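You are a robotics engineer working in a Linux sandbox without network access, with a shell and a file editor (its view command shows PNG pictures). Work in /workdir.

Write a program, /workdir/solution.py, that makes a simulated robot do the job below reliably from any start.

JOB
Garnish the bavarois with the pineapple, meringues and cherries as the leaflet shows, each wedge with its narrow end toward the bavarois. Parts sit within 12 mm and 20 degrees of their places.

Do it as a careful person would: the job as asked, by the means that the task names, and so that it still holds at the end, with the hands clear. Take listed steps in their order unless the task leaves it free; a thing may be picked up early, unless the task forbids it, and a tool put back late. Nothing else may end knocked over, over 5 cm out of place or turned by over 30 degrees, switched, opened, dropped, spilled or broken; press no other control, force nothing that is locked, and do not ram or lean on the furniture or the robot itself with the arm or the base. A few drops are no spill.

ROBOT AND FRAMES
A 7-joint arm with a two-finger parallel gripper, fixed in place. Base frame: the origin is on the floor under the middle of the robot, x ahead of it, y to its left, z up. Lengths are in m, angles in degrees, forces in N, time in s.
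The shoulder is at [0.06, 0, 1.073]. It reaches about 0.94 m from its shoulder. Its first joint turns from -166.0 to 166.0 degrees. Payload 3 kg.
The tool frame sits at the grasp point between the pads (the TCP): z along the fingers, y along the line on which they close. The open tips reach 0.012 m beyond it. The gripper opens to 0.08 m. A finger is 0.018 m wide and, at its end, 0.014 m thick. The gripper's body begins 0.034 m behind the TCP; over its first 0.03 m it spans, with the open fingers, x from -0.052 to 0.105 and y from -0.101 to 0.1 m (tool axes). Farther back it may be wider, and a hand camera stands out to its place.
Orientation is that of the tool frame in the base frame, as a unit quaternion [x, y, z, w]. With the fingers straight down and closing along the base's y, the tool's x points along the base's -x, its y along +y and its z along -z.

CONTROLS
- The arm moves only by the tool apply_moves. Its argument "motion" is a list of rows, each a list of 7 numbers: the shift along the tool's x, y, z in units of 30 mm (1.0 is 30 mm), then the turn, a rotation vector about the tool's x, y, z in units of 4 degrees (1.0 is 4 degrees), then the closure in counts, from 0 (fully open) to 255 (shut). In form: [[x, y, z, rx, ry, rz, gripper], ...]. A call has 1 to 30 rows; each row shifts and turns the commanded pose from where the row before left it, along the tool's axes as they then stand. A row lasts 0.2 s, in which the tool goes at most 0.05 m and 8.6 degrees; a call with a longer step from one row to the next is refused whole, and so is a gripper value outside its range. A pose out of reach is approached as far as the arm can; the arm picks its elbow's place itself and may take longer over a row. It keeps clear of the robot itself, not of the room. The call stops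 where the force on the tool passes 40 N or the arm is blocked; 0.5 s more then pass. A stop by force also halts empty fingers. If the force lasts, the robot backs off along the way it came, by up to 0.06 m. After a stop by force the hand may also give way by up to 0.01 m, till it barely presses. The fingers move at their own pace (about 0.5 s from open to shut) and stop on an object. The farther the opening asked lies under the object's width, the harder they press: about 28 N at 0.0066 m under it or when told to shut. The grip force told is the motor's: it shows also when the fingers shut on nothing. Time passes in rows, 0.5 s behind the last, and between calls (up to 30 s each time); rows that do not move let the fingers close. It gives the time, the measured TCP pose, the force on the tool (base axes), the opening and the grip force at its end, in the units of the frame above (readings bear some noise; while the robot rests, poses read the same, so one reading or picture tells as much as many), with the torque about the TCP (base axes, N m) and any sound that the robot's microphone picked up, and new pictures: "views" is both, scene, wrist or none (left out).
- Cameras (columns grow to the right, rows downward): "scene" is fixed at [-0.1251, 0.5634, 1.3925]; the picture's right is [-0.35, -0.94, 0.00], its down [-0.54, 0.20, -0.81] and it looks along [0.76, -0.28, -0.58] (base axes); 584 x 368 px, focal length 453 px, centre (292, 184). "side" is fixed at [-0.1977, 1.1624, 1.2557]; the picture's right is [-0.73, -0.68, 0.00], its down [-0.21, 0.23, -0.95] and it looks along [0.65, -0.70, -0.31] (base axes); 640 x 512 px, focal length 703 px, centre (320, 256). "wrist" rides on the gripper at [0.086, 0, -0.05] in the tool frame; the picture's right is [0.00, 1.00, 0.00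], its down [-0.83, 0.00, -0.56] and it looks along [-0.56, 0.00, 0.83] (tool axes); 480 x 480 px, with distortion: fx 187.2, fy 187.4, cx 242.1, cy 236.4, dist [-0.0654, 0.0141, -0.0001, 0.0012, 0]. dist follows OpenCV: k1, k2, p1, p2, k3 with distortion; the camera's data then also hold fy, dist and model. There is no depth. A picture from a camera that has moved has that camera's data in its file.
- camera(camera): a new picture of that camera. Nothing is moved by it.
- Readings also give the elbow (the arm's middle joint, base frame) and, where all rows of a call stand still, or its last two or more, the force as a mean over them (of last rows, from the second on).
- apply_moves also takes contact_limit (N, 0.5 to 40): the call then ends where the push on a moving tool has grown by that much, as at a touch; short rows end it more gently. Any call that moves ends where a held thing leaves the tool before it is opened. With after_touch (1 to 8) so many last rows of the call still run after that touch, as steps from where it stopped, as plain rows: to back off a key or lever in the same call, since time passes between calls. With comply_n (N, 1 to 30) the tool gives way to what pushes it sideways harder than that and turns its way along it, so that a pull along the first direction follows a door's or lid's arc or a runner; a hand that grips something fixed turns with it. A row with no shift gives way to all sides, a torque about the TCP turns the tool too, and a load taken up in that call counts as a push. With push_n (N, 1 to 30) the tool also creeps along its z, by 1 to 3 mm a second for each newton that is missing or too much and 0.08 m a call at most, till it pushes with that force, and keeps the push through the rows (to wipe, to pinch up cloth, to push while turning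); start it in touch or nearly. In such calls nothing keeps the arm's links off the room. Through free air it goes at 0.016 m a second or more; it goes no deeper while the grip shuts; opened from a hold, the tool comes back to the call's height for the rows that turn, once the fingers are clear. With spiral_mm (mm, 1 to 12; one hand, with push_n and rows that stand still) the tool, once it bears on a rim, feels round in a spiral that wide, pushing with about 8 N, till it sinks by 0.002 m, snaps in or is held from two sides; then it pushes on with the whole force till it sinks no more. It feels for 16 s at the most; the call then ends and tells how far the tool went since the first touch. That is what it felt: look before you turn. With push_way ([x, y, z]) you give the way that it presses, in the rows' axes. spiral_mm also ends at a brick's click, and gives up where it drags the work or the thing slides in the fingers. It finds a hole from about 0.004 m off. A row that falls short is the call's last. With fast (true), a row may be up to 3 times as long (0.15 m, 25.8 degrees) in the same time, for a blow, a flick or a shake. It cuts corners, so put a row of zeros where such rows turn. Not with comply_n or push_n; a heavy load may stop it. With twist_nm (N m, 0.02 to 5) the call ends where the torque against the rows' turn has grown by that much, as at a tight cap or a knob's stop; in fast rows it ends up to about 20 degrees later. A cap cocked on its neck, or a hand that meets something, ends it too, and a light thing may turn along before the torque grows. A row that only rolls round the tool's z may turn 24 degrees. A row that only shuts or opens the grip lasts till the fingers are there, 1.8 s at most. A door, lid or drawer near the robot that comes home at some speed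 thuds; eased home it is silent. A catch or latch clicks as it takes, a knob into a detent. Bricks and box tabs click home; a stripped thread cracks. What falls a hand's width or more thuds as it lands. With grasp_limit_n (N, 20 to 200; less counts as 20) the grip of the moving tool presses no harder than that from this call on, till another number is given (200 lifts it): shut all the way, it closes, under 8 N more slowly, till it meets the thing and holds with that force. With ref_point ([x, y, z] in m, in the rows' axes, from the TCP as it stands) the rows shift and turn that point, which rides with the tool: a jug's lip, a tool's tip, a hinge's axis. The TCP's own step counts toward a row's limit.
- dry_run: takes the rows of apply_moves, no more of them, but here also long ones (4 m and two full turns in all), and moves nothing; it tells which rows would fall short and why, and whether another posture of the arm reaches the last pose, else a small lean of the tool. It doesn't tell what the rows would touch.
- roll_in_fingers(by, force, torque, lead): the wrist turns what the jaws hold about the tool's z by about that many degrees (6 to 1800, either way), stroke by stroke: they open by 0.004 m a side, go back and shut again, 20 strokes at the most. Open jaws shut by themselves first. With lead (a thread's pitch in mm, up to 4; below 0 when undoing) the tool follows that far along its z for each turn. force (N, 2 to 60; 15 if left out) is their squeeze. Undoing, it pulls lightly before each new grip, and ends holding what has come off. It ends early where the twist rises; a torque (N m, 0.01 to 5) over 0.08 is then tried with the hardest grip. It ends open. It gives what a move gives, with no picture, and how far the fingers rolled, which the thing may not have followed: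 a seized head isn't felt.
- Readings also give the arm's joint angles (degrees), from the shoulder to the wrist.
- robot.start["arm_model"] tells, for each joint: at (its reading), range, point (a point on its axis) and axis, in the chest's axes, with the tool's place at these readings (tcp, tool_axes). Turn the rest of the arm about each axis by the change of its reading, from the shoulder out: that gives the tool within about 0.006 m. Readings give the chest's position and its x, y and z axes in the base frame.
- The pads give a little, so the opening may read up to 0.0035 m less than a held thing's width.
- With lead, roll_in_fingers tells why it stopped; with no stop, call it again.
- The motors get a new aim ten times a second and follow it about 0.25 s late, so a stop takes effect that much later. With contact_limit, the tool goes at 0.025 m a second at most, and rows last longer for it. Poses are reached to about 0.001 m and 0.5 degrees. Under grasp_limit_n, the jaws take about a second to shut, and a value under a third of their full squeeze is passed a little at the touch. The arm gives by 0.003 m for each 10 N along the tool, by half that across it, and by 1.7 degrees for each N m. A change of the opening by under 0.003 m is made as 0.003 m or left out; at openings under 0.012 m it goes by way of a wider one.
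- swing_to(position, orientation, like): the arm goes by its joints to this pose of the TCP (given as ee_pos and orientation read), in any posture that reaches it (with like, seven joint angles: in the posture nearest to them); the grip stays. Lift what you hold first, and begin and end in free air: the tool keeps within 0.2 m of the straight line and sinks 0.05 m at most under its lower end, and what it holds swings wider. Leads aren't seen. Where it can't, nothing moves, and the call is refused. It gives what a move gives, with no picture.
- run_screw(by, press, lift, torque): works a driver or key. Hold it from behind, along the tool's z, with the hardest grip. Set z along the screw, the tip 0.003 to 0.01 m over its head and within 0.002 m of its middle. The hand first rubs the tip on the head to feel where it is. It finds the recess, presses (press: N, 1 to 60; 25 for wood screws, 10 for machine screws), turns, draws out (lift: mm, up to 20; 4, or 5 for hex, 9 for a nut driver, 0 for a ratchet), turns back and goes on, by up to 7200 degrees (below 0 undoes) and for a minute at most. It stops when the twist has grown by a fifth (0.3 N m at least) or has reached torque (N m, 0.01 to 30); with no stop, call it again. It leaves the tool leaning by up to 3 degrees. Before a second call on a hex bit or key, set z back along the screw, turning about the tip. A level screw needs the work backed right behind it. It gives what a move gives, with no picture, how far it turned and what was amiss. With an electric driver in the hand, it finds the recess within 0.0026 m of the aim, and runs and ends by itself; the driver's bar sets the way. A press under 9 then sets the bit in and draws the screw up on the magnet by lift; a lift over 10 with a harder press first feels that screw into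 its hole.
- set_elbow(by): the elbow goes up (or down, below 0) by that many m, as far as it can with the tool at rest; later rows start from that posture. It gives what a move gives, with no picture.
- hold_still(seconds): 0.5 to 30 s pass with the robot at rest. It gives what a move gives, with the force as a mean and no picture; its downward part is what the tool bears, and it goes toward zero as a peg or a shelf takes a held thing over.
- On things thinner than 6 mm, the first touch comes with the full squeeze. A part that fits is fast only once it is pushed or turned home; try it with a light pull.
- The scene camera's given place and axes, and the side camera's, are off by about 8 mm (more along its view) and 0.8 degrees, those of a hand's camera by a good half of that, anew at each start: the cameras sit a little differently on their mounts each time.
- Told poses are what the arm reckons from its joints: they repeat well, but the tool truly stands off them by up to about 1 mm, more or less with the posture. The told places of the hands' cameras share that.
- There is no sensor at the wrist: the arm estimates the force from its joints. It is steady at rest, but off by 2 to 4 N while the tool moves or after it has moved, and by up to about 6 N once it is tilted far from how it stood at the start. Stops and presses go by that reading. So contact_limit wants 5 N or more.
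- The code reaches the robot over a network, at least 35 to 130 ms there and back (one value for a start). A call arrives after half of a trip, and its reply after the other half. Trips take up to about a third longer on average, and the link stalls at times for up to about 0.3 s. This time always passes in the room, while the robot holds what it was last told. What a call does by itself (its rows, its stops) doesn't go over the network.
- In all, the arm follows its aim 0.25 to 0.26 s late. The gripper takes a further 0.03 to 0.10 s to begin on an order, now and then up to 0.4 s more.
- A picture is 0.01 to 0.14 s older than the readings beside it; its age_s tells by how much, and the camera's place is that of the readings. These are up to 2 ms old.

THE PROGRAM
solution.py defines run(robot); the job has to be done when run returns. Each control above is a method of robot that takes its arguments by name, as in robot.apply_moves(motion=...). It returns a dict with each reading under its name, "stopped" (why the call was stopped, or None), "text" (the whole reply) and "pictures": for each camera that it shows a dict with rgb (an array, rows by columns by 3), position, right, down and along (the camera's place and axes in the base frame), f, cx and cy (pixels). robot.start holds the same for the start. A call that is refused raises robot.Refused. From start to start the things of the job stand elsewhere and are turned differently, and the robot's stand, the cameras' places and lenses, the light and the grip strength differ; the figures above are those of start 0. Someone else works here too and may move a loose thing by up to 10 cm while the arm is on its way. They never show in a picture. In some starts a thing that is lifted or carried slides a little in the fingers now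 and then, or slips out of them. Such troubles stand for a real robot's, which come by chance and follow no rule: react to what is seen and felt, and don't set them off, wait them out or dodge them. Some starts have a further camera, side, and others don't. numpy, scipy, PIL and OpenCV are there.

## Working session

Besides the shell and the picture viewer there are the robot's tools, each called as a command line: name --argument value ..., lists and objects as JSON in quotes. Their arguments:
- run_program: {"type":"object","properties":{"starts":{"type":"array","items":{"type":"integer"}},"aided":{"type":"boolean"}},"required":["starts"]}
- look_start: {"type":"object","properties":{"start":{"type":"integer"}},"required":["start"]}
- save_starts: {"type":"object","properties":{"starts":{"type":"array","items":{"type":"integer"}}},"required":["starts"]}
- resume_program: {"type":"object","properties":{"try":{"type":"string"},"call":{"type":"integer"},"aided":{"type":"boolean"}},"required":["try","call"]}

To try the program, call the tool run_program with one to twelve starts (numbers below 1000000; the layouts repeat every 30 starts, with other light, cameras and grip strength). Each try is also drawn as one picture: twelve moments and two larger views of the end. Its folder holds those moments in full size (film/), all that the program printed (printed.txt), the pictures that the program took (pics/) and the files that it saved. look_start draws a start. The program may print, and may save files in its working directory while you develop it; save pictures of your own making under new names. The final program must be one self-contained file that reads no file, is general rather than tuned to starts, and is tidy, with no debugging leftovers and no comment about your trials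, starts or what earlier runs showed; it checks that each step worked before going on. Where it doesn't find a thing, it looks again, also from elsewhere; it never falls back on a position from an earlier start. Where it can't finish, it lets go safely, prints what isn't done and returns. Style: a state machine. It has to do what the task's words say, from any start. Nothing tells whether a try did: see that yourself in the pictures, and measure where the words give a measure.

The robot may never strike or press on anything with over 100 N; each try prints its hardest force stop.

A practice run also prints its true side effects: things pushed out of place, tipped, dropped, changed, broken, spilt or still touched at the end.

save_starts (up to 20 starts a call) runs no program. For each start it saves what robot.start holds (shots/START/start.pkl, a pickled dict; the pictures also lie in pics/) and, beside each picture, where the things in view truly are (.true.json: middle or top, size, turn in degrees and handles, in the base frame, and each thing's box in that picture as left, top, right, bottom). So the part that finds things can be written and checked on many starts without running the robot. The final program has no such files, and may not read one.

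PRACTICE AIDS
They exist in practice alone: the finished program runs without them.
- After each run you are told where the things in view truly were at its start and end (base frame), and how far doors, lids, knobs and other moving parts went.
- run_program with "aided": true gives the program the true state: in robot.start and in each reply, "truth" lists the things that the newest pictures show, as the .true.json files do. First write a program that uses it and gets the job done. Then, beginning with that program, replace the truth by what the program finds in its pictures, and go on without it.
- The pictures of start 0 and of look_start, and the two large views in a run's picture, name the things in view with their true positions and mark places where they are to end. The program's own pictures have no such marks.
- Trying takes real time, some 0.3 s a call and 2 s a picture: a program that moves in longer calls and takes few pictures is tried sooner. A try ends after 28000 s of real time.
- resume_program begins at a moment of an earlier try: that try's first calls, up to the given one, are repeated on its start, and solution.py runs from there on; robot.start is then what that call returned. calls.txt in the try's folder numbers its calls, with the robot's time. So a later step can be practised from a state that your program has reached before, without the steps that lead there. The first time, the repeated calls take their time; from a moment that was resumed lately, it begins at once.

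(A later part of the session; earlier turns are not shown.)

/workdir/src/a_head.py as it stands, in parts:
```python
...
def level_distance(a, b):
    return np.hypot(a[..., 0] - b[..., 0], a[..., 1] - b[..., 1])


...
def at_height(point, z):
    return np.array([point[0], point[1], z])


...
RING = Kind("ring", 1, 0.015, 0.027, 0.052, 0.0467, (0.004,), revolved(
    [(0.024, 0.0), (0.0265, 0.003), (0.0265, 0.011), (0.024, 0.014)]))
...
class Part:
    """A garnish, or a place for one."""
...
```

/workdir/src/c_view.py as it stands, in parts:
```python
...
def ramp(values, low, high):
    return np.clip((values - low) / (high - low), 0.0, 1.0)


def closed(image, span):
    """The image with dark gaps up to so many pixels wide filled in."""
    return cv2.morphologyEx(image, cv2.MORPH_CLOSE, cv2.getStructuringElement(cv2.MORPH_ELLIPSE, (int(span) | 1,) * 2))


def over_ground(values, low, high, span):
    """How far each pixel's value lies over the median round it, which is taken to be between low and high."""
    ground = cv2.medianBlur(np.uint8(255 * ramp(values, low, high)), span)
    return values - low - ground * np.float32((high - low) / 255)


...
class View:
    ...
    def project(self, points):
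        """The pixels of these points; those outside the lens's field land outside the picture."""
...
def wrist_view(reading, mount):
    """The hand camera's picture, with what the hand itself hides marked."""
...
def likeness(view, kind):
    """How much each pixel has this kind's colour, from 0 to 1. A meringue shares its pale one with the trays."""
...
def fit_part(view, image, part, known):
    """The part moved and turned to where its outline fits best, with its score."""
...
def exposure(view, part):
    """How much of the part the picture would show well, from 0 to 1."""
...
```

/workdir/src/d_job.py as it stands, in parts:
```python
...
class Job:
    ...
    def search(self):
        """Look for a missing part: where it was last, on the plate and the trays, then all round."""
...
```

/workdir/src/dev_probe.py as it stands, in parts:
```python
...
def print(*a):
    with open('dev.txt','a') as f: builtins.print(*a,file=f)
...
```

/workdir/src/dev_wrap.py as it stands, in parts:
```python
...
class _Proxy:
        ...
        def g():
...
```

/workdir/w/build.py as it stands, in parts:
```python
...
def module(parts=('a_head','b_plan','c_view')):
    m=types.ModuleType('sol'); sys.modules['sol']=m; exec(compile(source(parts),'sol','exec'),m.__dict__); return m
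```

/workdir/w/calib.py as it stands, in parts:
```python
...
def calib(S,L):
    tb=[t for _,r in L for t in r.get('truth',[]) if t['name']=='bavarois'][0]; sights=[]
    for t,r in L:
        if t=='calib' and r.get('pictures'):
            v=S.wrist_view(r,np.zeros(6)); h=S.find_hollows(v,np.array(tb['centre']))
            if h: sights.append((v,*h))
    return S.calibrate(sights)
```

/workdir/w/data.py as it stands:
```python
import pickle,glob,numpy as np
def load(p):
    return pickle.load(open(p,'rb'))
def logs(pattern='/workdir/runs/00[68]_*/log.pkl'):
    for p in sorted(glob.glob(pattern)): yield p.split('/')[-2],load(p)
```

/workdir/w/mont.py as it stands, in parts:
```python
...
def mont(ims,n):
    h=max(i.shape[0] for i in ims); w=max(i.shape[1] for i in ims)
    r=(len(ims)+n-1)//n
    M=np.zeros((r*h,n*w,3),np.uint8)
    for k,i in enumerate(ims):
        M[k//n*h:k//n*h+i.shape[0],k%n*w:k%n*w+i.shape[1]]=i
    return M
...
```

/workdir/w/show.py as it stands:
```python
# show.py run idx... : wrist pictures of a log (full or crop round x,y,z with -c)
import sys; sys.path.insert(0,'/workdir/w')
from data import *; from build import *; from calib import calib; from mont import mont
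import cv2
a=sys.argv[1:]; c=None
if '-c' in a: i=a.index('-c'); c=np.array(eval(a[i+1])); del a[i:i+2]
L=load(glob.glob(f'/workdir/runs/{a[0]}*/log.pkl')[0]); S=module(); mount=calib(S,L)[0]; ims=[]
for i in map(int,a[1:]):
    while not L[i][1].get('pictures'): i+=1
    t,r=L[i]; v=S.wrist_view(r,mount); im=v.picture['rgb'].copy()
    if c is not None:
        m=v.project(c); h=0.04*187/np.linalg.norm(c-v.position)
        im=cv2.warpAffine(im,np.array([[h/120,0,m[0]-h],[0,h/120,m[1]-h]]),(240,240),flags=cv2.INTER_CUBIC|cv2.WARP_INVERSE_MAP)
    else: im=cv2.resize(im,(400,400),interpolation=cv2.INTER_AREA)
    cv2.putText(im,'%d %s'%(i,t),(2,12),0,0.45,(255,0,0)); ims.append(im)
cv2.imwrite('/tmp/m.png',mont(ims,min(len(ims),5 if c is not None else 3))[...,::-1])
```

```bash
cd /workdir && grep -H "!" runs/01[567]*/dev.txt runs/02[789]*/dev.txt runs/030*/dev.txt | grep -v "changed by as much" | cut -c1-330; echo; grep -H "carry   >" runs/01[567]*/dev.txt runs/02[789]*/dev.txt runs/030*/dev.txt | wc -l
cat > /tmp/l.py <<'E'
import glob,re,numpy as np
for p in sorted(glob.glob('/workdir/runs/0[123]*/dev.txt')):
    T=open(p).read().split('\n'); g=None
    for l in T:
        m=re.search(r'(grasp|carry) +> (\w+) +open (\S+) rel \[(.*)\] tilt (\d+)',l)
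        if not m: continue
        v=np.array(m[4].split(),float)
        if m[1]=='grasp': g=(v,int(m[5]),m[3])
        elif g and (np.linalg.norm(v-g[0])>2.5 or int(m[5])>6): print(p.split('/')[-2],g,l.strip())
E
python3 /tmp/l.py
```

```text
runs/017_start20/dev.txt:   ! carry 137.2 [0.3669, 0.4699, 0.7934] [0.2, 1.0, 2.1] 0.0095 0.0 ['stopped in row 18: the held thing left the tool; the commanded pose is now the measured one']
runs/017_start29/dev.txt:   ! grasp 224.3 [0.8461, 0.0113, 0.7619] [-1.4, -1.8, -1.6] 0.0232 2.1 ['stopped in row 2: the held thing left the tool; the commanded pose is now the measured one']
runs/027_start5/dev.txt:   ! carry 58.4 [0.4152, 0.5177, 0.7826] [0.8, 0.7, 1.5] 0.0213 0.0 ['stopped in row 2: the held thing left the tool; the commanded pose is now the measured one']
runs/027_start7/dev.txt:   ! grasp 49.5 [-0.0399, 0.4795, 0.7683] [0.8, 0.5, -2.1] 0.0384 0.0 ["out of reach, approached as far as the arm can: row 4 (row 4: the arm would meet the robot's body; short by 0.004 m and 1.0 degrees)"]
runs/027_start7/dev.txt:   ! hover 120.8 [-0.0463, 0.5497, 0.8246] [0.8, -0.6, -1.5] 0.0384 0.1 ["out of reach, approached as far as the arm can: row 16 (row 16: the arm would meet the robot's body; short by 0.006 m and 0.0 degrees)"]
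runs/027_start7/dev.txt:   ! recover 124.9 [-0.0607, 0.5684, 0.8728] [1.9, 0.5, -1.3] 0.0384 0.0 ["out of reach, approached as far as the arm can: row 4 (row 4: the arm would meet the robot's body; short by 0.011 m and 6.0 degrees)"]
runs/027_start7/dev.txt:   ! hover 127.1 [-0.0474, 0.5484, 0.8243] [-0.6, -0.9, -1.3] 0.0384 0.0 ["out of reach, approached as far as the arm can: row 5 (row 5: the arm would meet the robot's body; short by 0.006 m and 0.0 degrees)"]
runs/027_start7/dev.txt:   ! recover 131.2 [-0.0632, 0.5664, 0.8731] [1.2, -0.3, -1.7] 0.0384 0.1 ["out of reach, approached as far as the arm can: row 4 (row 4: the arm would meet the robot's body; short by 0.011 m and 6.0 degrees)"]
runs/027_start7/dev.txt:   ! hover 133.4 [-0.0463, 0.548, 0.8234] [0.7, 0.2, -1.3] 0.0384 0.1 ["out of reach, approached as far as the arm can: row 5 (row 5: the arm would meet the robot's body; short by 0.005 m and 0.0 degrees)"]
runs/027_start7/dev.txt:   ! recover 137.5 [-0.0625, 0.5666, 0.8734] [0.3, -0.1, -1.2] 0.0384 0.1 ["out of reach, approached as far as the arm can: row 4 (row 4: the arm would meet the robot's body; short by 0.01 m and 5.0 degrees)"]
runs/027_start7/dev.txt:   ! near 182.4 [-0.0486, 0.5524, 0.7839] [1.6, 1.3, -1.0] 0.0384 0.1 ["out of reach, approached as far as the arm can: row 3 (row 3: the arm would meet the robot's body; short by 0.004 m and 0.0 degrees)"]
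runs/027_start7/dev.txt:   ! hover 215.6 [-0.0465, 0.5482, 0.8187] [-0.7, -0.7, -2.5] 0.0384 0.2 ["out of reach, approached as far as the arm can: row 17 (row 17: the arm would meet the robot's body; short by 0.0 m and 4.0 degrees)"]
runs/027_start7/dev.txt:   ! recover 219.6 [-0.0644, 0.5698, 0.8726] [3.0, -1.7, -2.0] 0.0384 0.0 ["out of reach, approached as far as the arm can: row 4 (row 4: the arm would meet the robot's body; short by 0.014 m and 7.0 degrees)"]
runs/027_start7/dev.txt:   ! carry 239.3 [-0.05, 0.562, 0.7846] [1.3, -0.6, -2.2] 0.0232 11.3 ['stops so far: 1', "stopped in row 14: the arm was blocked (arm near the robot's body); the commanded pose is now the measured one"]
runs/027_start7/dev.txt:   ! recover 240.8 [-0.0495, 0.5593, 0.7849] [-0.1, 0.8, -1.5] 0.0232 11.5 ['stops so far: 2', "stopped in row 5: the arm was blocked (arm near the robot's body); the commanded pose is now the measured one"]
runs/027_start7/dev.txt:   ! recover 241.4 [-0.0496, 0.5595, 0.785] [0.0, 0.9, -1.4] 0.0232 11.5 ['stops so far: 3', "stopped in row 1: the arm was blocked (arm near the robot's body); the commanded pose is now the measured one"]
runs/027_start7/dev.txt:   ! recover 242.0 [-0.0496, 0.5594, 0.785] [0.0, 0.9, -1.3] 0.0232 11.5 ['stops so far: 4', "stopped in row 1: the arm was blocked (arm near the robot's body); the commanded pose is now the measured one"]
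runs/027_start7/dev.txt:   ! recover 243.0 [-0.0496, 0.5594, 0.785] [0.1, 0.9, -1.2] 0.0384 0.1 ['stops so far: 4']
runs/027_start7/dev.txt:   ! recover 243.6 [-0.0496, 0.5594, 0.785] [0.0, 0.8, -1.4] 0.0384 0.0 ['stops so far: 5', "stopped in row 1: the arm was blocked (arm near the robot's body); the commanded pose is now the measured one"]
runs/027_start7/dev.txt:   ! recover 244.3 [-0.0496, 0.5594, 0.785] [-0.1, 1.0, -1.2] 0.0384 0.1 ['stops so far: 6', "stopped in row 1: the arm was blocked (arm near the robot's body); the commanded pose is now the measured one"]
runs/027_start7/dev.txt:   ! search 245.7 [-0.0496, 0.5594, 0.785] [-0.2, 0.9, -1.5] 0.0384 0.1 ['stops so far: 7', "stopped in row 1: the arm was blocked (arm near the robot's body); the commanded pose is now the measured one"]
runs/027_start7/dev.txt:   ! search 247.0 [-0.0496, 0.5594, 0.785] [0.0, 0.8, -1.2] 0.0384 0.1 ['stops so far: 8', "stopped in row 1: the arm was blocked (arm near the robot's body); the commanded pose is now the measured one"]
runs/027_start7/dev.txt:   ! search 248.3 [-0.0496, 0.5594, 0.785] [-0.1, 1.0, -1.5] 0.0384 0.0 ['stops so far: 9', "stopped in row 1: the arm was blocked (arm near the robot's body); the commanded pose is now the measured one"]
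runs/027_start7/dev.txt:   ! search 249.7 [-0.0496, 0.5594, 0.7849] [1.2, 2.2, -0.8] 0.0384 0.0 ['stops so far: 10', "stopped in row 1: the arm was blocked (arm near the robot's body); the commanded pose is now the measured one"]
runs/027_start7/dev.txt:   ! search 251.0 [-0.0496, 0.5594, 0.785] [1.3, 2.0, -0.9] 0.0384 0.1 ['stops so far: 11', "stopped in row 1: the arm was blocked (arm near the robot's body); the commanded pose is now the measured one"]
runs/027_start7/dev.txt:   ! search 252.3 [-0.0496, 0.5594, 0.785] [1.3, 2.2, -0.9] 0.0384 0.0 ['stops so far: 12', "stopped in row 1: the arm was blocked (arm near the robot's body); the commanded pose is now the measured one"]
runs/027_start7/dev.txt:   ! search 253.6 [-0.0496, 0.5594, 0.785] [1.3, 2.2, -0.6] 0.0384 0.1 ['stops so far: 13', "stopped in row 1: the arm was blocked (arm near the robot's body); the commanded pose is now the measured one"]
runs/027_start7/dev.txt:   ! search 254.9 [-0.0496, 0.5594, 0.785] [1.4, 2.0, -0.5] 0.0384 0.1 ['stops so far: 14', "stopped in row 1: the arm was blocked (arm near the robot's body); the commanded pose is now the measured one"]
runs/027_start7/dev.txt:   ! search 259.0 [0.2585, 0.635, 0.8431] [0.4, 1.2, -0.5] 0.0384 0.0 ['stops so far: 14']
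runs/027_start7/dev.txt:   ! search 262.1 [0.1107, 0.5619, 0.8431] [-0.6, 1.3, -1.1] 0.0384 0.0 ['stops so far: 14']
runs/027_start7/dev.txt:   ! search 266.6 [0.1644, 0.4131, 0.8431] [0.3, 0.0, -1.1] 0.0384 0.1 ['stops so far: 14']
runs/027_start7/dev.txt:   ! search 271.0 [0.3142, 0.4879, 0.8432] [-1.6, 1.9, -2.5] 0.0384 0.0 ['stops so far: 14']
runs/027_start7/dev.txt:   ! search 274.8 [0.4493, 0.5441, 0.9429] [-1.5, 0.7, -1.9] 0.0384 0.2 ['stops so far: 14']
runs/027_start7/dev.txt:   ! search 277.7 [0.3827, 0.7083, 0.9426] [-1.0, 1.7, -2.0] 0.0384 0.1 ['stops so far: 14']
runs/027_start7/dev.txt:   ! search 281.3 [0.2162, 0.7697, 0.9424] [-1.4, 0.8, -2.2] 0.0384 0.0 ['stops so far: 14']
runs/027_start7/dev.txt:   ! search 284.0 [0.051, 0.6869, 0.943] [1.1, 0.3, -2.1] 0.0384 0.0 ['stops so far: 14']
runs/027_start7/dev.txt:   ! search 288.2 [-0.0153, 0.506, 0.9432] [-1.3, 1.9, -2.3] 0.0384 0.0 ['stops so far: 14']
runs/027_start7/dev.txt:   ! hover 297.1 [-0.0525, 0.5591, 0.8327] [0.8, 0.2, -2.0] 0.0384 0.2 ["out of reach, approached as far as the arm can: row 18 (row 18: the arm would meet the robot's body; short by 0.017 m and 0.0 degrees)", 'stops so far: 14']
runs/027_start7/dev.txt:   ! recover 297.9 [-0.0525, 0.5591, 0.833] [0.9, 0.0, -1.8] 0.0384 0.0 ['stops so far: 14']
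runs/027_start7/dev.txt:   ! recover 299.3 [-0.0522, 0.5595, 0.8724] [1.0, 0.6, -2.8] 0.0384 0.0 ['stops so far: 14']
runs/027_start7/dev.txt:   ! recover 300.5 [-0.0753, 0.568, 0.8732] [0.5, 0.1, -1.3] 0.0384 0.0 ["out of reach, approached as far as the arm can: row 3 (row 3: the arm would meet the robot's body; short by 0.022 m and 1.0 degrees)", 'stops so far: 14']
runs/027_start7/dev.txt:   ! hover 303.9 [-0.0744, 0.5678, 0.8734] [-1.0, 2.0, -1.4] 0.0384 0.0 ["out of reach, approached as far as the arm can: row 2 (row 2: the arm would meet the robot's body; short by 0.007 m and 6.0 degrees)", 'stops so far: 14']
runs/027_start7/dev.txt:   ! recover 304.9 [-0.0743, 0.5677, 0.8733] [-1.0, 2.1, -1.3] 0.0384 0.0 ['stops so far: 14']
runs/027_start7/dev.txt:   ! recover 306.3 [-0.0739, 0.5679, 0.9135] [0.9, 1.3, -3.0] 0.0384 0.1 ['stops so far: 14']
runs/027_start7/dev.txt:   ! recover 307.3 [-0.0852, 0.5714, 0.9135] [-0.7, 0.2, 0.0] 0.0384 0.0 ["out of reach, approached as far as the arm can: row 2 (row 2: the arm would meet the robot's body; short by 0.012 m and 1.0 degrees)", 'stops so far: 14']
runs/027_start7/dev.txt:   ! hover 313.7 [-0.0517, 0.5566, 0.8803] [0.2, 0.7, -2.7] 0.0384 0.1 ["out of reach, approached as far as the arm can: row 17 (row 17: the arm would meet the robot's body; short by 0.03 m and 0.0 degrees)", 'stops so far: 14']
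runs/027_start7/dev.txt:   ! recover 314.5 [-0.0519, 0.5565, 0.8802] [0.1, 0.6, -2.3] 0.0384 0.1 ['stops so far: 14']
runs/027_start7/dev.txt:   ! recover 315.9 [-0.0518, 0.5566, 0.9204] [2.2, -0.5, -2.4] 0.0384 0.1 ['stops so far: 14']
runs/027_start7/dev.txt:   ! recover 318.5 [-0.0298, 0.6226, 0.8736] [1.2, 1.5, -1.0] 0.0384 0.1 ['stops so far: 14']
runs/027_start7/dev.txt:   ! hover 327.5 [-0.052, 0.5564, 0.8132] [2.1, 0.2, 0.2] 0.0384 0.1 ['stops so far: 14']
runs/027_start7/dev.txt:   ! near 329.4 [-0.0514, 0.5575, 0.7805] [1.3, 1.6, -1.7] 0.0384 0.0 ['stops so far: 14']
runs/027_start7/dev.txt:   ! grasp 331.3 [-0.0515, 0.5585, 0.7745] [0.4, -0.5, -2.1] 0.0384 0.1 ["out of reach, approached as far as the arm can: row 3 (row 3: the arm would meet the robot's body; short by 0.004 m and 0.0 degrees)", 'stops so far: 14']
runs/027_start7/dev.txt:   ! grasp 332.5 [-0.051, 0.5582, 0.7696] [1.5, 0.0, -1.8] 0.0384 0.2 ["out of reach, approached as far as the arm can: row 3 (row 3: the arm would meet the robot's body; short by 0.003 m and 0.0 degrees)", 'stops so far: 14']
runs/027_start7/dev.txt:   ! recover 333.2 [-0.051, 0.5582, 0.7697] [1.4, 0.1, -1.8] 0.0384 0.1 ['stops so far: 14']
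runs/027_start7/dev.txt:   ! recover 334.6 [-0.051, 0.5582, 0.8094] [1.3, 0.7, -0.3] 0.0384 0.1 ['stops so far: 14']
runs/027_start7/dev.txt:   ! recover 336.6 [-0.0739, 0.4918, 0.8733] [0.0, 1.4, -0.1] 0.0384 0.0 ['stops so far: 14']
runs/027_start7/dev.txt:   ! hover 342.3 [-0.0658, 0.5233, 0.8734] [1.0, 2.0, -0.3] 0.0384 0.1 ["out of reach, approached as far as the arm can: row 8 (row 8: the arm would meet the robot's body; short by 0.002 m and 3.0 degrees)", 'stops so far: 14']
runs/027_start7/dev.txt:   ! recover 343.1 [-0.0655, 0.5229, 0.8731] [-0.4, 1.4, -1.0] 0.0384 0.0 ['stops so far: 14']
runs/027_start7/dev.txt:   ! recover 344.5 [-0.0656, 0.5228, 0.9131] [1.1, 0.5, -1.5] 0.0384 0.1 ['stops so far: 14']
runs/027_start7/dev.txt:   ! recover 346.5 [-0.1157, 0.4739, 0.8733] [0.0, -2.0, -0.3] 0.0384 0.1 ['stops so far: 14']
runs/027_start7/dev.txt:   ! hover 352.7 [-0.0951, 0.5042, 0.8729] [1.4, -0.9, -1.6] 0.0384 0.1 ["out of reach, approached as far as the arm can: row 14 (row 14: the arm would meet the robot's body; short by 0.001 m and 3.0 degrees)", 'stops so far: 14']
runs/027_start7/dev.txt:   ! hover 353.4 [-0.0961, 0.5043, 0.8739] [0.3, 1.5, -1.8] 0.0384 0.0 ["out of reach, approached as far as the arm can: row 1 (row 1: the arm would meet the robot's body; short by 0.002 m and 5.0 degrees)", 'stops so far: 14']
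runs/027_start7/dev.txt:   ! recover 354.2 [-0.096, 0.5043, 0.8739] [0.0, 1.4, -1.8] 0.0384 0.0 ['stops so far: 14']
runs/027_start7/dev.txt:   ! recover 355.6 [-0.0958, 0.5044, 0.9139] [-0.1, -1.1, -1.9] 0.0384 0.0 ['stops so far: 14']
runs/027_start7/dev.txt:   ! recover 357.2 [-0.1213, 0.5283, 0.9141] [0.9, 0.2, -2.2] 0.0384 0.0 ["out of reach, approached as far as the arm can: row 3 (row 3: the arm would meet the robot's body; short by 0.012 m and 1.0 degrees)", 'stops so far: 14']
runs/027_start7/dev.txt:   ! search 358.7 [-0.121, 0.528, 0.914] [2.5, 0.2, 0.4] 0.0384 0.1 ["out of reach, approached as far as the arm can: row 2 (row 2: the arm would meet the robot's body; short by 0.007 m and 1.0 degrees)", 'stops so far: 15', "stopped in row 2: the arm was blocked (arm near the robot's body); the commanded
runs/027_start7/dev.txt:   ! search 360.2 [-0.1204, 0.5396, 0.9138] [1.9, 1.7, 0.7] 0.0384 0.2 ["out of reach, approached as far as the arm can: row 2 (row 2: the arm would meet the robot's body; short by 0.012 m and 1.0 degrees)", 'stops so far: 15']
runs/027_start7/dev.txt:   ! search 361.7 [-0.1182, 0.5431, 0.9141] [-0.2, -1.2, 1.4] 0.0384 0.0 ["out of reach, approached as far as the arm can: row 2 (row 2: the arm would meet the robot's body; short by 0.022 m and 2.0 degrees)", 'stops so far: 15']
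runs/027_start7/dev.txt:   ! search 363.3 [-0.1229, 0.5439, 0.9144] [2.3, -0.2, -1.0] 0.0384 0.2 ["out of reach, approached as far as the arm can: row 2 (row 2: the arm would meet the robot's body; short by 0.027 m and 3.0 degrees)", 'stops so far: 15']
runs/027_start7/dev.txt:   ! search 364.8 [-0.1228, 0.5439, 0.9143] [2.2, -0.3, -0.8] 0.0384 0.0 ["out of reach, approached as far as the arm can: row 2 (row 2: the arm would meet the robot's body; short by 0.02 m and 2.0 degrees)", 'stops so far: 16', "stopped in row 2: the arm was blocked (arm near the robot's body); the comma
runs/027_start7/dev.txt:   ! search 366.4 [-0.1222, 0.5468, 0.9141] [0.8, -1.7, -1.4] 0.0384 0.0 ["out of reach, approached as far as the arm can: row 2 (row 2: the arm would meet the robot's body; short by 0.021 m and 1.0 degrees)", 'stops so far: 16']
runs/027_start7/dev.txt:   ! hover 370.7 [-0.1089, 0.5489, 0.914] [0.8, 1.1, -2.3] 0.0384 0.1 ['stops so far: 17', "stopped in row 4: the arm was blocked (arm near the robot's body); the commanded pose is now the measured one"]
runs/027_start7/dev.txt:   ! recover 371.5 [-0.1093, 0.5485, 0.9138] [-0.3, 1.2, -2.3] 0.0384 0.1 ['stops so far: 17']
runs/027_start7/dev.txt:   ! recover 372.9 [-0.1091, 0.5488, 0.9535] [1.7, 1.9, -0.9] 0.0384 0.0 ['stops so far: 17']
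runs/027_start7/dev.txt:   ! recover 374.6 [-0.1264, 0.5646, 0.9536] [0.0, 1.4, -1.5] 0.0384 0.0 ["out of reach, approached as far as the arm can: row 3 (row 3: the arm would meet the robot's body; short by 0.023 m and 3.0 degrees)", 'stops so far: 17']
runs/027_start7/dev.txt:   ! hover 382.8 [-0.049, 0.5574, 0.8133] [-0.6, 1.5, -0.8] 0.0384 0.1 ['stops so far: 17']
runs/027_start7/dev.txt:   ! near 384.8 [-0.0492, 0.5591, 0.778] [0.8, 0.7, -0.6] 0.0384 0.1 ['stops so far: 17']
runs/027_start7/dev.txt:   ! grasp 386.7 [-0.0504, 0.5593, 0.774] [0.0, 0.9, -1.4] 0.0384 0.0 ["out of reach, approached as far as the arm can: row 3 (row 3: the arm would meet the robot's body; short by 0.003 m and 0.0 degrees)", 'stops so far: 17']
runs/027_start7/dev.txt:   ! grasp 387.9 [-0.0504, 0.5587, 0.7691] [2.6, 1.2, 0.3] 0.0384 0.1 ["out of reach, approached as far as the arm can: row 3 (row 3: the arm would meet the robot's body; short by 0.003 m and 0.0 degrees)", 'stops so far: 17']
runs/027_start7/dev.txt:   ! recover 388.6 [-0.0505, 0.5588, 0.7693] [2.5, 1.3, 0.5] 0.0384 0.1 ['stops so far: 17']
runs/027_start7/dev.txt:   ! recover 390.0 [-0.0511, 0.5586, 0.8091] [1.0, 1.3, -1.2] 0.0384 0.1 ['stops so far: 17']
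runs/027_start7/dev.txt:   ! recover 392.1 [-0.0729, 0.4921, 0.873] [-0.5, 0.1, -0.4] 0.0384 0.1 ['stops so far: 17']
runs/027_start7/dev.txt:   ! hover 398.4 [-0.0642, 0.5258, 0.8737] [-0.4, 0.5, -1.8] 0.0384 0.2 ["out of reach, approached as far as the arm can: row 9 (row 9: the arm would meet the robot's body; short by 0.005 m and 6.0 degrees)", 'stops so far: 17']
runs/027_start7/dev.txt:   ! recover 399.2 [-0.0641, 0.5258, 0.8736] [-0.6, 0.5, -1.7] 0.0384 0.1 ['stops so far: 17']
runs/027_start7/dev.txt:   ! recover 400.6 [-0.0644, 0.5256, 0.9133] [1.8, 0.1, -2.4] 0.0384 0.1 ['stops so far: 17']
runs/027_start7/dev.txt:   ! recover 402.8 [-0.1148, 0.4775, 0.8728] [1.3, 1.6, -0.5] 0.0384 0.0 ['stops so far: 17']
runs/027_start7/dev.txt:   ! hover 409.3 [-0.0945, 0.5057, 0.8726] [0.4, 0.0, -1.1] 0.0384 0.0 ["out of reach, approached as far as the arm can: row 14 (row 14: the arm would meet the robot's body; short by 0.002 m and 3.0 degrees)", 'stops so far: 17']
runs/027_start7/dev.txt:   ! hover 410.1 [-0.0947, 0.5057, 0.8728] [1.3, 0.7, -0.7] 0.0384 0.1 ["out of reach, approached as far as the arm can: row 1 (row 1: the arm would meet the robot's body; short by 0.002 m and 5.0 degrees)", 'stops so far: 17']
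runs/027_start7/dev.txt:   ! finish 414.1 [0.2656, 0.5683, 0.9678] [0.5, 0.8, 0.1] 0.0384 0.2 ['stops so far: 17']
runs/030_start13/dev.txt:   ! swing tray [59.3, -32.2, 1.7, 148.8, 1.4, 63.2, -1.1]

285
017_start20 (array([ 0.1,  1. , 12.4]), 0, '23.8/16.9') 137   68 carry   > recover  open 9.5/0.0 rel [102.8  -0.8  11.6] tilt 180
017_start20 (array([-1.4,  0.1,  6.4]), 180, '22.5/17.9') 159   80 carry   > place    open 22.5/18.0 rel [-2.1  0.1  6.4] tilt 180
017_start20 (array([ 3.2,  0. , 11.3]), 180, '22.2/18.3') 187   95 carry   > place    open 22.2/17.8 rel [ 3.5  0.2 10.9] tilt 179
017_start20 (array([-1.2,  0.1,  8.2]), 1, '16.0/18.0') 407  206 carry   > place    open 16.0/16.9 rel [-2.5  0.  12. ] tilt 1
017_start20 (array([ 0.8,  0.3, 10.2]), 8, '16.3/17.0') 456  234 carry   > place    open 16.3/17.2 rel [ 0.5 -0.1  9.3] tilt 8
017_start3 (array([1. , 0.5, 4.4]), 0, '25.5/7.0') 193   96 carry   > place    open 25.5/6.0 rel [1.1 0.4 7.4] tilt 1
027_start10 (array([-0. ,  0.6,  9.4]), 0, '24.4/16.1') 106   55 carry   > place    open 22.8/10.7 rel [-2.9  0.2  8.9] tilt 6
027_start10 (array([ 0.3, -0. ,  8.3]), 2, '17.8/9.7') 350  210 carry   > place    open 17.2/8.0 rel [ 1.6  0.2 13.8] tilt 1
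027_start5 (array([1. , 0. , 7.7]), 0, '17.1/8.6') 387  233 carry   > place    open 17.1/7.8 rel [ 0.6  0.1 10.3] tilt 2
027_start8 (array([0.8, 0.6, 7.1]), 7, '18.0/9.7') 402  225 carry   > place    open 18.0/9.7 rel [0.1 0.5 7.2] tilt 7
030_start17 (array([-1.6,  2. ,  7.8]), 0, '23.3/15.1') 123   65 carry   > place    open 23.3/14.9 rel [-2.8 -1.2  7.6] tilt 0
030_start17 (array([-0. ,  1.4,  6.1]), 0, '26.2/6.7') 294  176 carry   > place    open 26.2/7.0 rel [ 0.3 -1.4  6.2] tilt 0
030_start18 (array([0.1, 0.2, 4.3]), 0, '27.4/0.2') 176   96 carry   > place    open 27.4/0.1 rel [-165.7 -144.9  -21.5] tilt 119
030_start21 (array([ 0.3, -0.2,  8.8]), 0, '24.4/16.6') 115   58 carry   > place    open 23.3/13.2 rel [-2.2  1.2  7.5] tilt 6
030_start7 (array([-0.4, -0.5,  7.7]), 0, '24.5/13.7') 62   31 carry   > place    open 23.2/9.7 rel [-3.2 -0.3  7.1] tilt 2
030_start7 (array([-7.6,  3.7, 28.5]), 0, '27.6/0.1') 260  146 carry   > place    open 27.6/0.0 rel [ 89.8 -96.6  54.6] tilt 0
```

```bash
cd /workdir && python3 w/show.py 030_start18 135 136 138 -c '(0.39,0.105,0.75)' && cp /tmp/m.png /tmp/m1.png && python3 w/show.py 030_start18 134 136 138 && cp /tmp/m.png /tmp/m2.png && python3 -c "
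import cv2,numpy as np
a,b=cv2.imread('/tmp/m1.png'),cv2.imread('/tmp/m2.png')
w=max(a.shape[1],b.shape[1]); f=lambda x:np.pad(x,((0,0),(0,w-x.shape[1]),(0,0)))
cv2.imwrite('/tmp/m.png',np.vstack([f(a),f(b)]))"; awk '$2>=76 && $2<=90' runs/030_start21/dev.txt | cut -c1-160; grep -v '!' runs/030_start16/dev.txt | awk '$2>=60 && $2<=72' | cut -c1-160;  grep -v '!' runs/030_start16/dev.txt | grep -B3 -A2 "choose  > search" | cut -c1-140 | head -30
```

```text
  146   78 inspect > choose   placed [-0.3  1.4] y-1 n 4514
  146   80 choose  > approach meringue [0.549 0.575 0.744] -> [0.384 0.636 0.748] cost 0.54 lean 15 h 16.9 turn 89 -14
  154   80 approach> choose   err [42.7 28.7] n 4514
  154   82 choose  > approach meringue [-0.125  0.35   0.74 ] -> [0.384 0.636 0.748] cost 0.50 lean 15 h 16.9 turn 22 -14
  167   82 approach> choose   err [665.6 289.3] n 4414
  167   85 choose  > approach meringue [0.586 0.599 0.744] -> [0.384 0.636 0.748] cost 0.56 lean 15 h 16.9 turn 134 -14
  180   85 approach> choose   err [11.   8.3] n 4414
  180   89 choose  > approach meringue [0.597 0.605 0.744] -> [0.384 0.636 0.748] cost 0.60 lean 15 h 16.9 turn 142 -14
  185   89 approach> align    err [0.5 2.6] n 4414
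  117   60 place   > inspect  
  120   64 inspect > choose   placed [2.3 1.5] y2 n 4414
  120   66 choose  > approach wedge [0.367 0.562 0.744] -> [0.694 0.388 0.748] cost 0.95 lean 12 h 18.6 turn 92 13
  125   66 approach> choose   err [-1.1  4.1] y106 n 4414
  125   68 choose  > approach wedge [0.365 0.565 0.744] -> [0.694 0.388 0.748] cost 1.89 lean 12 h 18.6 turn 200 13
  131   68 approach> align    err [-0.7  1.1] y-0 n 4414
  133   70 align   > grasp    err [-0.7  0.7] y-0 n 4414
  138   72 grasp   > carry    open 24.1/14.8 rel [-1.1  0.3 10.2] tilt 0
  312  182 carry   > place    open 49.1/10.4 rel [-1.9 -0.5  8.3] tilt 0
  316  183 place   > inspect  
  318  187 inspect > choose   placed [1.6 0.5] n 4404
  318  189 choose  > search   
  321  189 search  > choose    n 4414
  321  191 choose  > approach cherry [0.776 0.041 0.744] -> [0.625 0.361 0.816] cost 0.36 lean 0 h 17.0 turn 22 60
--
  338  198 carry   > place    open 17.9/7.4 rel [ 0.5 -0.3  8.3] tilt 0
  343  199 place   > inspect  
  345  203 inspect > choose   placed [-0.6 -0.5] n 4404
  345  205 choose  > search   
  347  205 search  > choose    n 4414
  347  207 choose  > approach cherry [0.819 0.073 0.744] -> [0.582 0.32  0.816] cost 0.37 lean 0 h 17.0 turn 22 -30
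--
  364  214 carry   > place    open 17.7/10.0 rel [-0.6 -0.8  7.2] tilt 2
  368  215 place   > inspect  
  371  219 inspect > choose   placed [ 0.6 -0.7] n 4404
  371  221 choose  > search   
  373  221 search  > choose    n 4414
  373  223 choose  > approach cherry [0.769 0.145 0.744] -> [0.624 0.277 0.816] cost 0.37 lean 0 h 17.0 turn 22 60
--
  388  230 carry   > place    open 17.8/10.7 rel [ 0.4 -0.5  8.3] tilt 0
  392  231 place   > inspect  
  394  235 inspect > choose   placed [-0.2  0.5] n 4404
  394  237 choose  > search   
  397  237 search  > choose    n 4414
  397  239 choose  > approach cherry [0.724 0.116 0.744] -> [0.666 0.319 0.816] cost 0.42 lean 0 h 17.0 turn 22 -30
```

View /tmp/m.png

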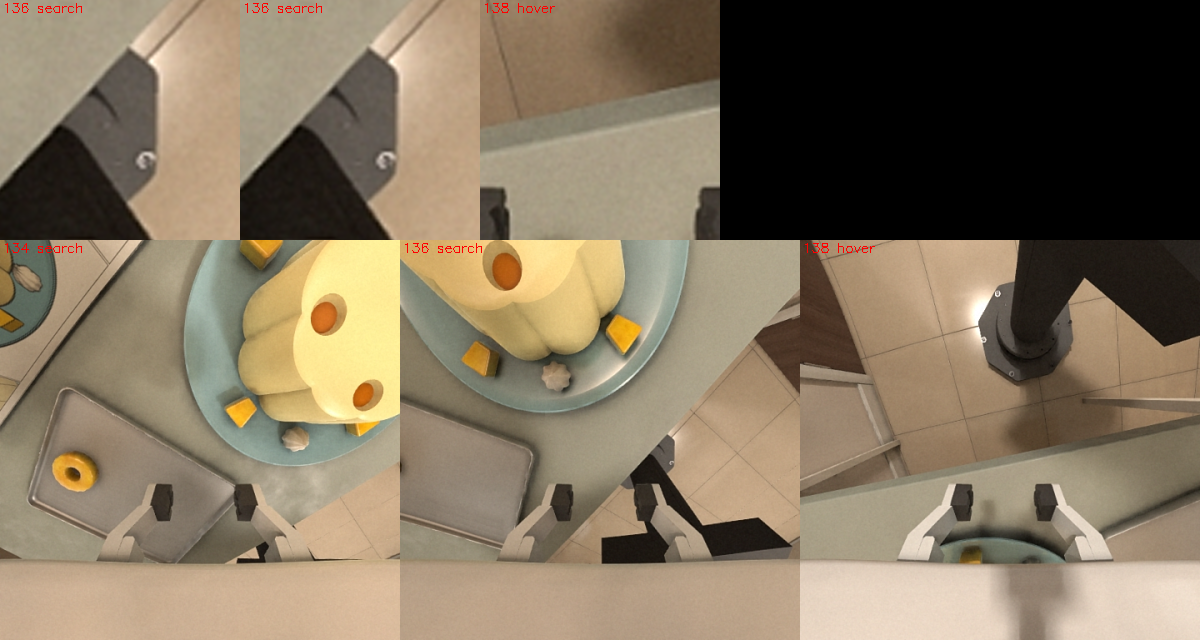

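```bash
cd /workdir && cat w/t_like.py; cat w/t_obs.py; python3 w/show.py 030_start16 188 190 204 220 236 -c '(0.624,0.319,0.825)'
```

```text
# t_like.py RUN:idx:x,y ... : picture, likeness and outline round a wedge
import sys,os; sys.path.insert(0,'/workdir/w')
from data import *; from build import *; from calib import calib; from mont import mont
import cv2
S=module(); exec(os.environ.get('X',''),S.__dict__); ims=[]
for a in sys.argv[1:]:
    run,i,xy=a.split(':'); i=int(i); c=np.array([*map(float,xy.split(',')),0.744])
    L=load(glob.glob(f'/workdir/runs/{run}/log.pkl')[0]); mount=calib(S,L)[0]
    while not L[i][1].get('pictures'): i+=1
    v=S.wrist_view(L[i][1],mount); like=S.likeness(v,S.WEDGE)*v.clear
    sc,p=S.fit_part(v,like,S.Part(S.WEDGE,c),[]); th=min((t for t in L[i][1]['truth'] if 'wedge' in t['name']),key=lambda t:np.linalg.norm(t['centre']-c))
    print(a,'%.2f'%sc,(1000*(p.pos-th['centre'])[:2]).round(1),round(S.wrap(p.yaw-th['yaw'])))
    m=v.project(c+0.008*S.UP); h=0.03*187/np.linalg.norm(c-v.position); M=np.array([[h/100,0,m[0]-h],[0,h/100,m[1]-h]])
    for im in (v.picture['rgb'],np.uint8(np.dstack([255*like]*3))):
        im=cv2.warpAffine(im,M,(200,200),flags=cv2.INTER_LINEAR|cv2.WARP_INVERSE_MAP)
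        for q in S.outline(v,p)[0]: cv2.circle(im,tuple(np.round((q-M[:,2])/M[0,0]).astype(int)),1,(255,0,0))
        ims.append(im)
cv2.imwrite('/tmp/m.png',mont(ims,6)[...,::-1])
# t_obs.py RUN idx... : observe() on these pictures in sequence, starting from an empty world
import sys; sys.path.insert(0,'/workdir/w')
from data import *; from build import *; from calib import calib
S=module(); L=load(glob.glob(f'/workdir/runs/{sys.argv[1]}*/log.pkl')[0]); mount,site,e=calib(S,L)
W=S.World(plate=site); ov=next(r for t,r in L if t=='overview' and r.get('pictures')); W.leaflet=S.find_leaflet(S.wrist_view(ov,mount),site)[1]
tr={}
for t,r in L:
    for th in r.get('truth',[]):
        if 'tray' in th['name']: tr.setdefault(tuple(np.round(th['centre'][:2],1)),th)
W.trays=[S.Site(S.at_height(th['centre'],S.TRAY_Z),th['yaw']) for th in tr.values()]
for i in map(int,sys.argv[2:]):
    while not L[i][1].get('pictures'): i+=1
    sh=S.observe(W,S.wrist_view(L[i][1],mount))
    print(i,L[i][0],[(p.kind.name[0],(1000*p.pos).round().astype(int).tolist(),round(p.yaw)) for p in sh])
    print('   truth',[(t['name'].split()[-1][0],(1000*np.array(t['centre'])).round().astype(int).tolist(),t['yaw'],t['tilt']) for t in L[i][1]['truth'] if t['name'].split()[-1] in('wedge','meringue','ring','cherry')])
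```

View /tmp/m.png

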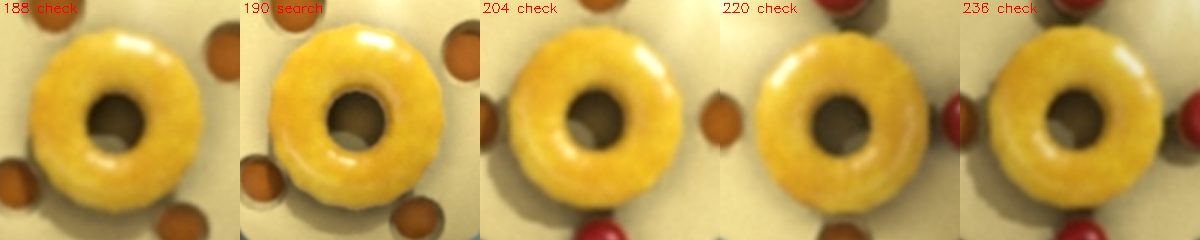

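```bash
cd /workdir && cat > w/t_ring.py <<'E'
# t_ring.py PREFIXES : scores of the ring on the top in the check pictures
import sys,os; sys.path.insert(0,'/workdir/w')
from data import *; from build import *; from calib import calib; from mont import mont
import cv2
from multiprocessing import Pool
S=module(); exec(os.environ.get('X',''),S.__dict__)
def one(p):
    L=load(p); mount,site,e=calib(S,L); out=[]; ims=[]
    for i,(t,r) in enumerate(L):
        if not r.get('pictures') or t not in('check','search'): continue
        th=[x for x in r['truth'] if 'ring' in x['name'] and x['centre'][2]>0.8]
        if not th: continue
        v=S.wrist_view(r,mount); part=S.Part(S.RING,S.at_height(th[0]['centre'],S.TOP_Z))
        if S.exposure(v,part)<0.9: continue
        like=S.likeness(v,S.RING)*v.clear; sc,f=S.fit_part(v,like,part,[part]); out.append('%.2f(%.1f)'%(sc,1000*S.level_distance(f.pos,part.pos)))
        m=v.project(part.pos); h=0.08*187/np.linalg.norm(part.pos-v.position); M=np.array([[h/80,0,m[0]-h],[0,h/80,m[1]-h]])
        ims.append((sc,np.vstack([cv2.warpAffine(im,M,(160,160),flags=cv2.INTER_LINEAR|cv2.WARP_INVERSE_MAP) for im in (v.picture['rgb'],np.uint8(np.dstack([255*like]*3)))])))
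    return p.split('/')[-2],out,min(ims,key=lambda x:x[0],default=None)
R=Pool(4).map(one,sorted(sum((glob.glob(f'/workdir/runs/{p}*/log.pkl') for p in sys.argv[1].split(',')),[])))
for n,o,_ in R: print(n,*o)
cv2.imwrite('/tmp/m.png',mont([x[1] for x in sorted((r[2] for r in R if r[2]),key=lambda x:x[0])[:7]],7)[...,::-1])
E
nproc; python3 w/t_ring.py 017,027,030
```

```text
2
017_start1 0.24(1.1) 0.39(1.2) 0.42(0.8) 0.31(0.6) 0.66(2.9) 0.49(2.6) 0.78(1.7) 0.30(0.6)
017_start2 0.30(1.9) 0.31(1.6) 0.25(1.5) 0.34(1.5) 0.33(1.5)
017_start20 0.38(1.1) 0.38(1.6) 0.38(1.2) 0.46(1.2) 0.32(1.9)
017_start24 0.26(0.4) 0.16(0.0) 0.29(0.7) 0.26(0.4) 0.35(0.4)
017_start29
017_start3 0.20(1.4) 0.21(1.2) 0.28(0.9) 0.29(0.8) 0.28(1.4)
027_start10 0.28(1.9) 0.28(1.1) 0.35(1.3) 0.41(1.6) 0.42(1.0)
027_start11 0.23(1.9) 0.27(1.6) 0.29(1.7) 0.34(1.6) 0.27(1.6)
027_start12 0.35(1.3) 0.39(1.6) 0.36(1.6) 0.37(1.3) 0.39(1.6)
027_start5 0.38(1.6) 0.31(0.7) 0.29(1.3) 0.35(0.8) 0.36(0.8)
027_start6 0.24(1.6) 0.34(1.2) 0.25(1.6) 0.29(1.6) 0.46(1.1)
027_start7
027_start8 0.30(1.4) 0.37(1.1) 0.35(0.9) 0.43(1.2) 0.48(1.1)
027_start9 0.32(1.2) 0.30(0.6) 0.34(1.2) 0.39(0.8) 0.39(1.2)
030_start13 0.23(0.4) 0.29(1.1) 0.24(0.4) 0.27(1.3) 0.21(1.4)
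030_start14 0.18(1.6) 0.16(0.8) 0.19(1.2) 0.20(1.2) 0.21(1.2)
030_start16 0.13(0.7) 0.35(1.2) 0.13(0.9) 0.28(0.9) 0.12(0.4) 0.34(1.1) 0.14(0.4) 0.33(0.7) 0.27(0.6)
030_start17 0.28(1.6) 0.26(1.4) 0.24(1.6) 0.25(2.2) 0.22(2.2)
030_start18
030_start19 0.34(0.8) 0.29(1.4) 0.26(1.5) 0.36(0.9) 0.36(0.9)
030_start21 0.25(0.6) 0.21(0.6) 0.31(0.4) 0.27(0.9) 0.27(0.6)
030_start7 0.39(1.2) 0.44(0.9) 0.48(1.1) 0.46(1.6) 0.51(2.1)
```

View /tmp/m.png

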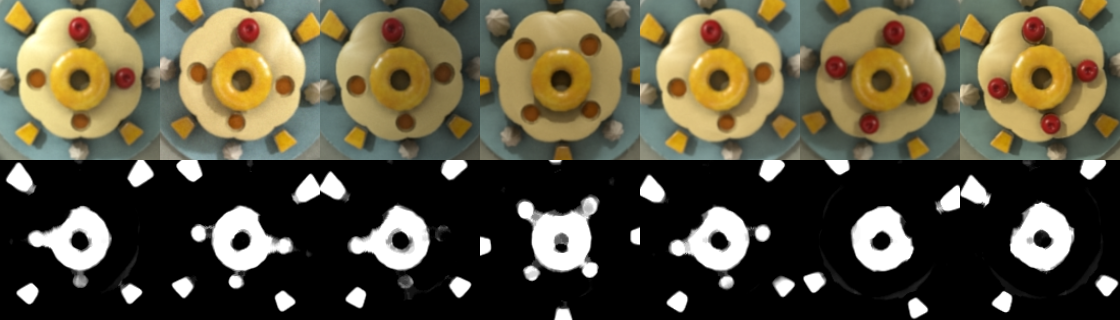

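```bash
cd /workdir && cat > /tmp/t.py <<'E'
import sys,os; sys.path.insert(0,'/workdir/w')
from data import *; from build import *; from calib import calib
from multiprocessing import Pool
S=module()
def noglare(view):
    size = view.picture["f"] * S.RING.width / (view.position[2] - S.TRAY_Z)
    span = int(np.clip(2.6 * size, 61, 241)) | 1
    return S.closed(S.ramp(S.over_ground(-view.blue - np.maximum(view.red - 0.4, 0.0), -0.1, 0.6, span), 0.25, 0.65),5)
def one(p):
    L=load(p); mount,site,e=calib(S,L); out=[]
    for i,(t,r) in enumerate(L):
        if not r.get('pictures') or t not in('check','search','tray','hover','near'): continue
        th=[x for x in r['truth'] if 'ring' in x['name']]
        v=S.wrist_view(r,mount); cases=[]
        if th and th[0]['centre'][2]>0.8: cases.append(('top',S.at_height(th[0]['centre'],S.TOP_Z)))
        else:
            if th: cases.append(('tray',S.at_height(th[0]['centre'],S.TRAY_Z)))
            if t=='check': cases.append(('absent',S.at_height(site.pos,S.TOP_Z)))
        for c,pos in cases:
            part=S.Part(S.RING,pos)
            if S.exposure(v,part)<0.98: continue
            row=[c]
            for like in (S.likeness(v,S.RING),noglare(v)):
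                sc,f=S.fit_part(v,like*v.clear,part,[part]); row+=[sc,1000*S.level_distance(f.pos,part.pos)]
            out.append(row)
    return out
R=sum(Pool(2).map(one,sorted(sum((glob.glob(f'/workdir/runs/{p}*/log.pkl') for p in '017,027,030'.split(',')),[]))),[])
for c in('top','tray','absent'):
    a=np.array([r[1:] for r in R if r[0]==c]); print(c,len(a)); print(np.percentile(a,[0,2,10,50,90,100],axis=0).round(2).T)
E
python3 /tmp/t.py
```

```text
top 102
[[0.12 0.13 0.21 0.3  0.43 0.78]
 [0.   0.4  0.57 1.17 1.65 2.91]
 [0.1  0.16 0.22 0.31 0.38 0.67]
 [0.   0.4  0.57 1.17 1.9  2.3 ]]
tray 213
[[0.38 0.48 0.61 0.8  0.86 0.9 ]
 [0.4  0.4  0.57 1.5  2.68 3.97]
 [0.37 0.43 0.64 0.8  0.86 0.9 ]
 [0.4  0.4  0.57 1.5  2.69 3.97]]
absent 170
[[ 0.    0.   -0.   -0.    0.    0.  ]
 [24.04 24.04 24.04 24.04 24.04 24.04]
 [ 0.    0.   -0.   -0.    0.    0.  ]
 [24.04 24.04 24.04 24.04 24.04 24.04]]
```

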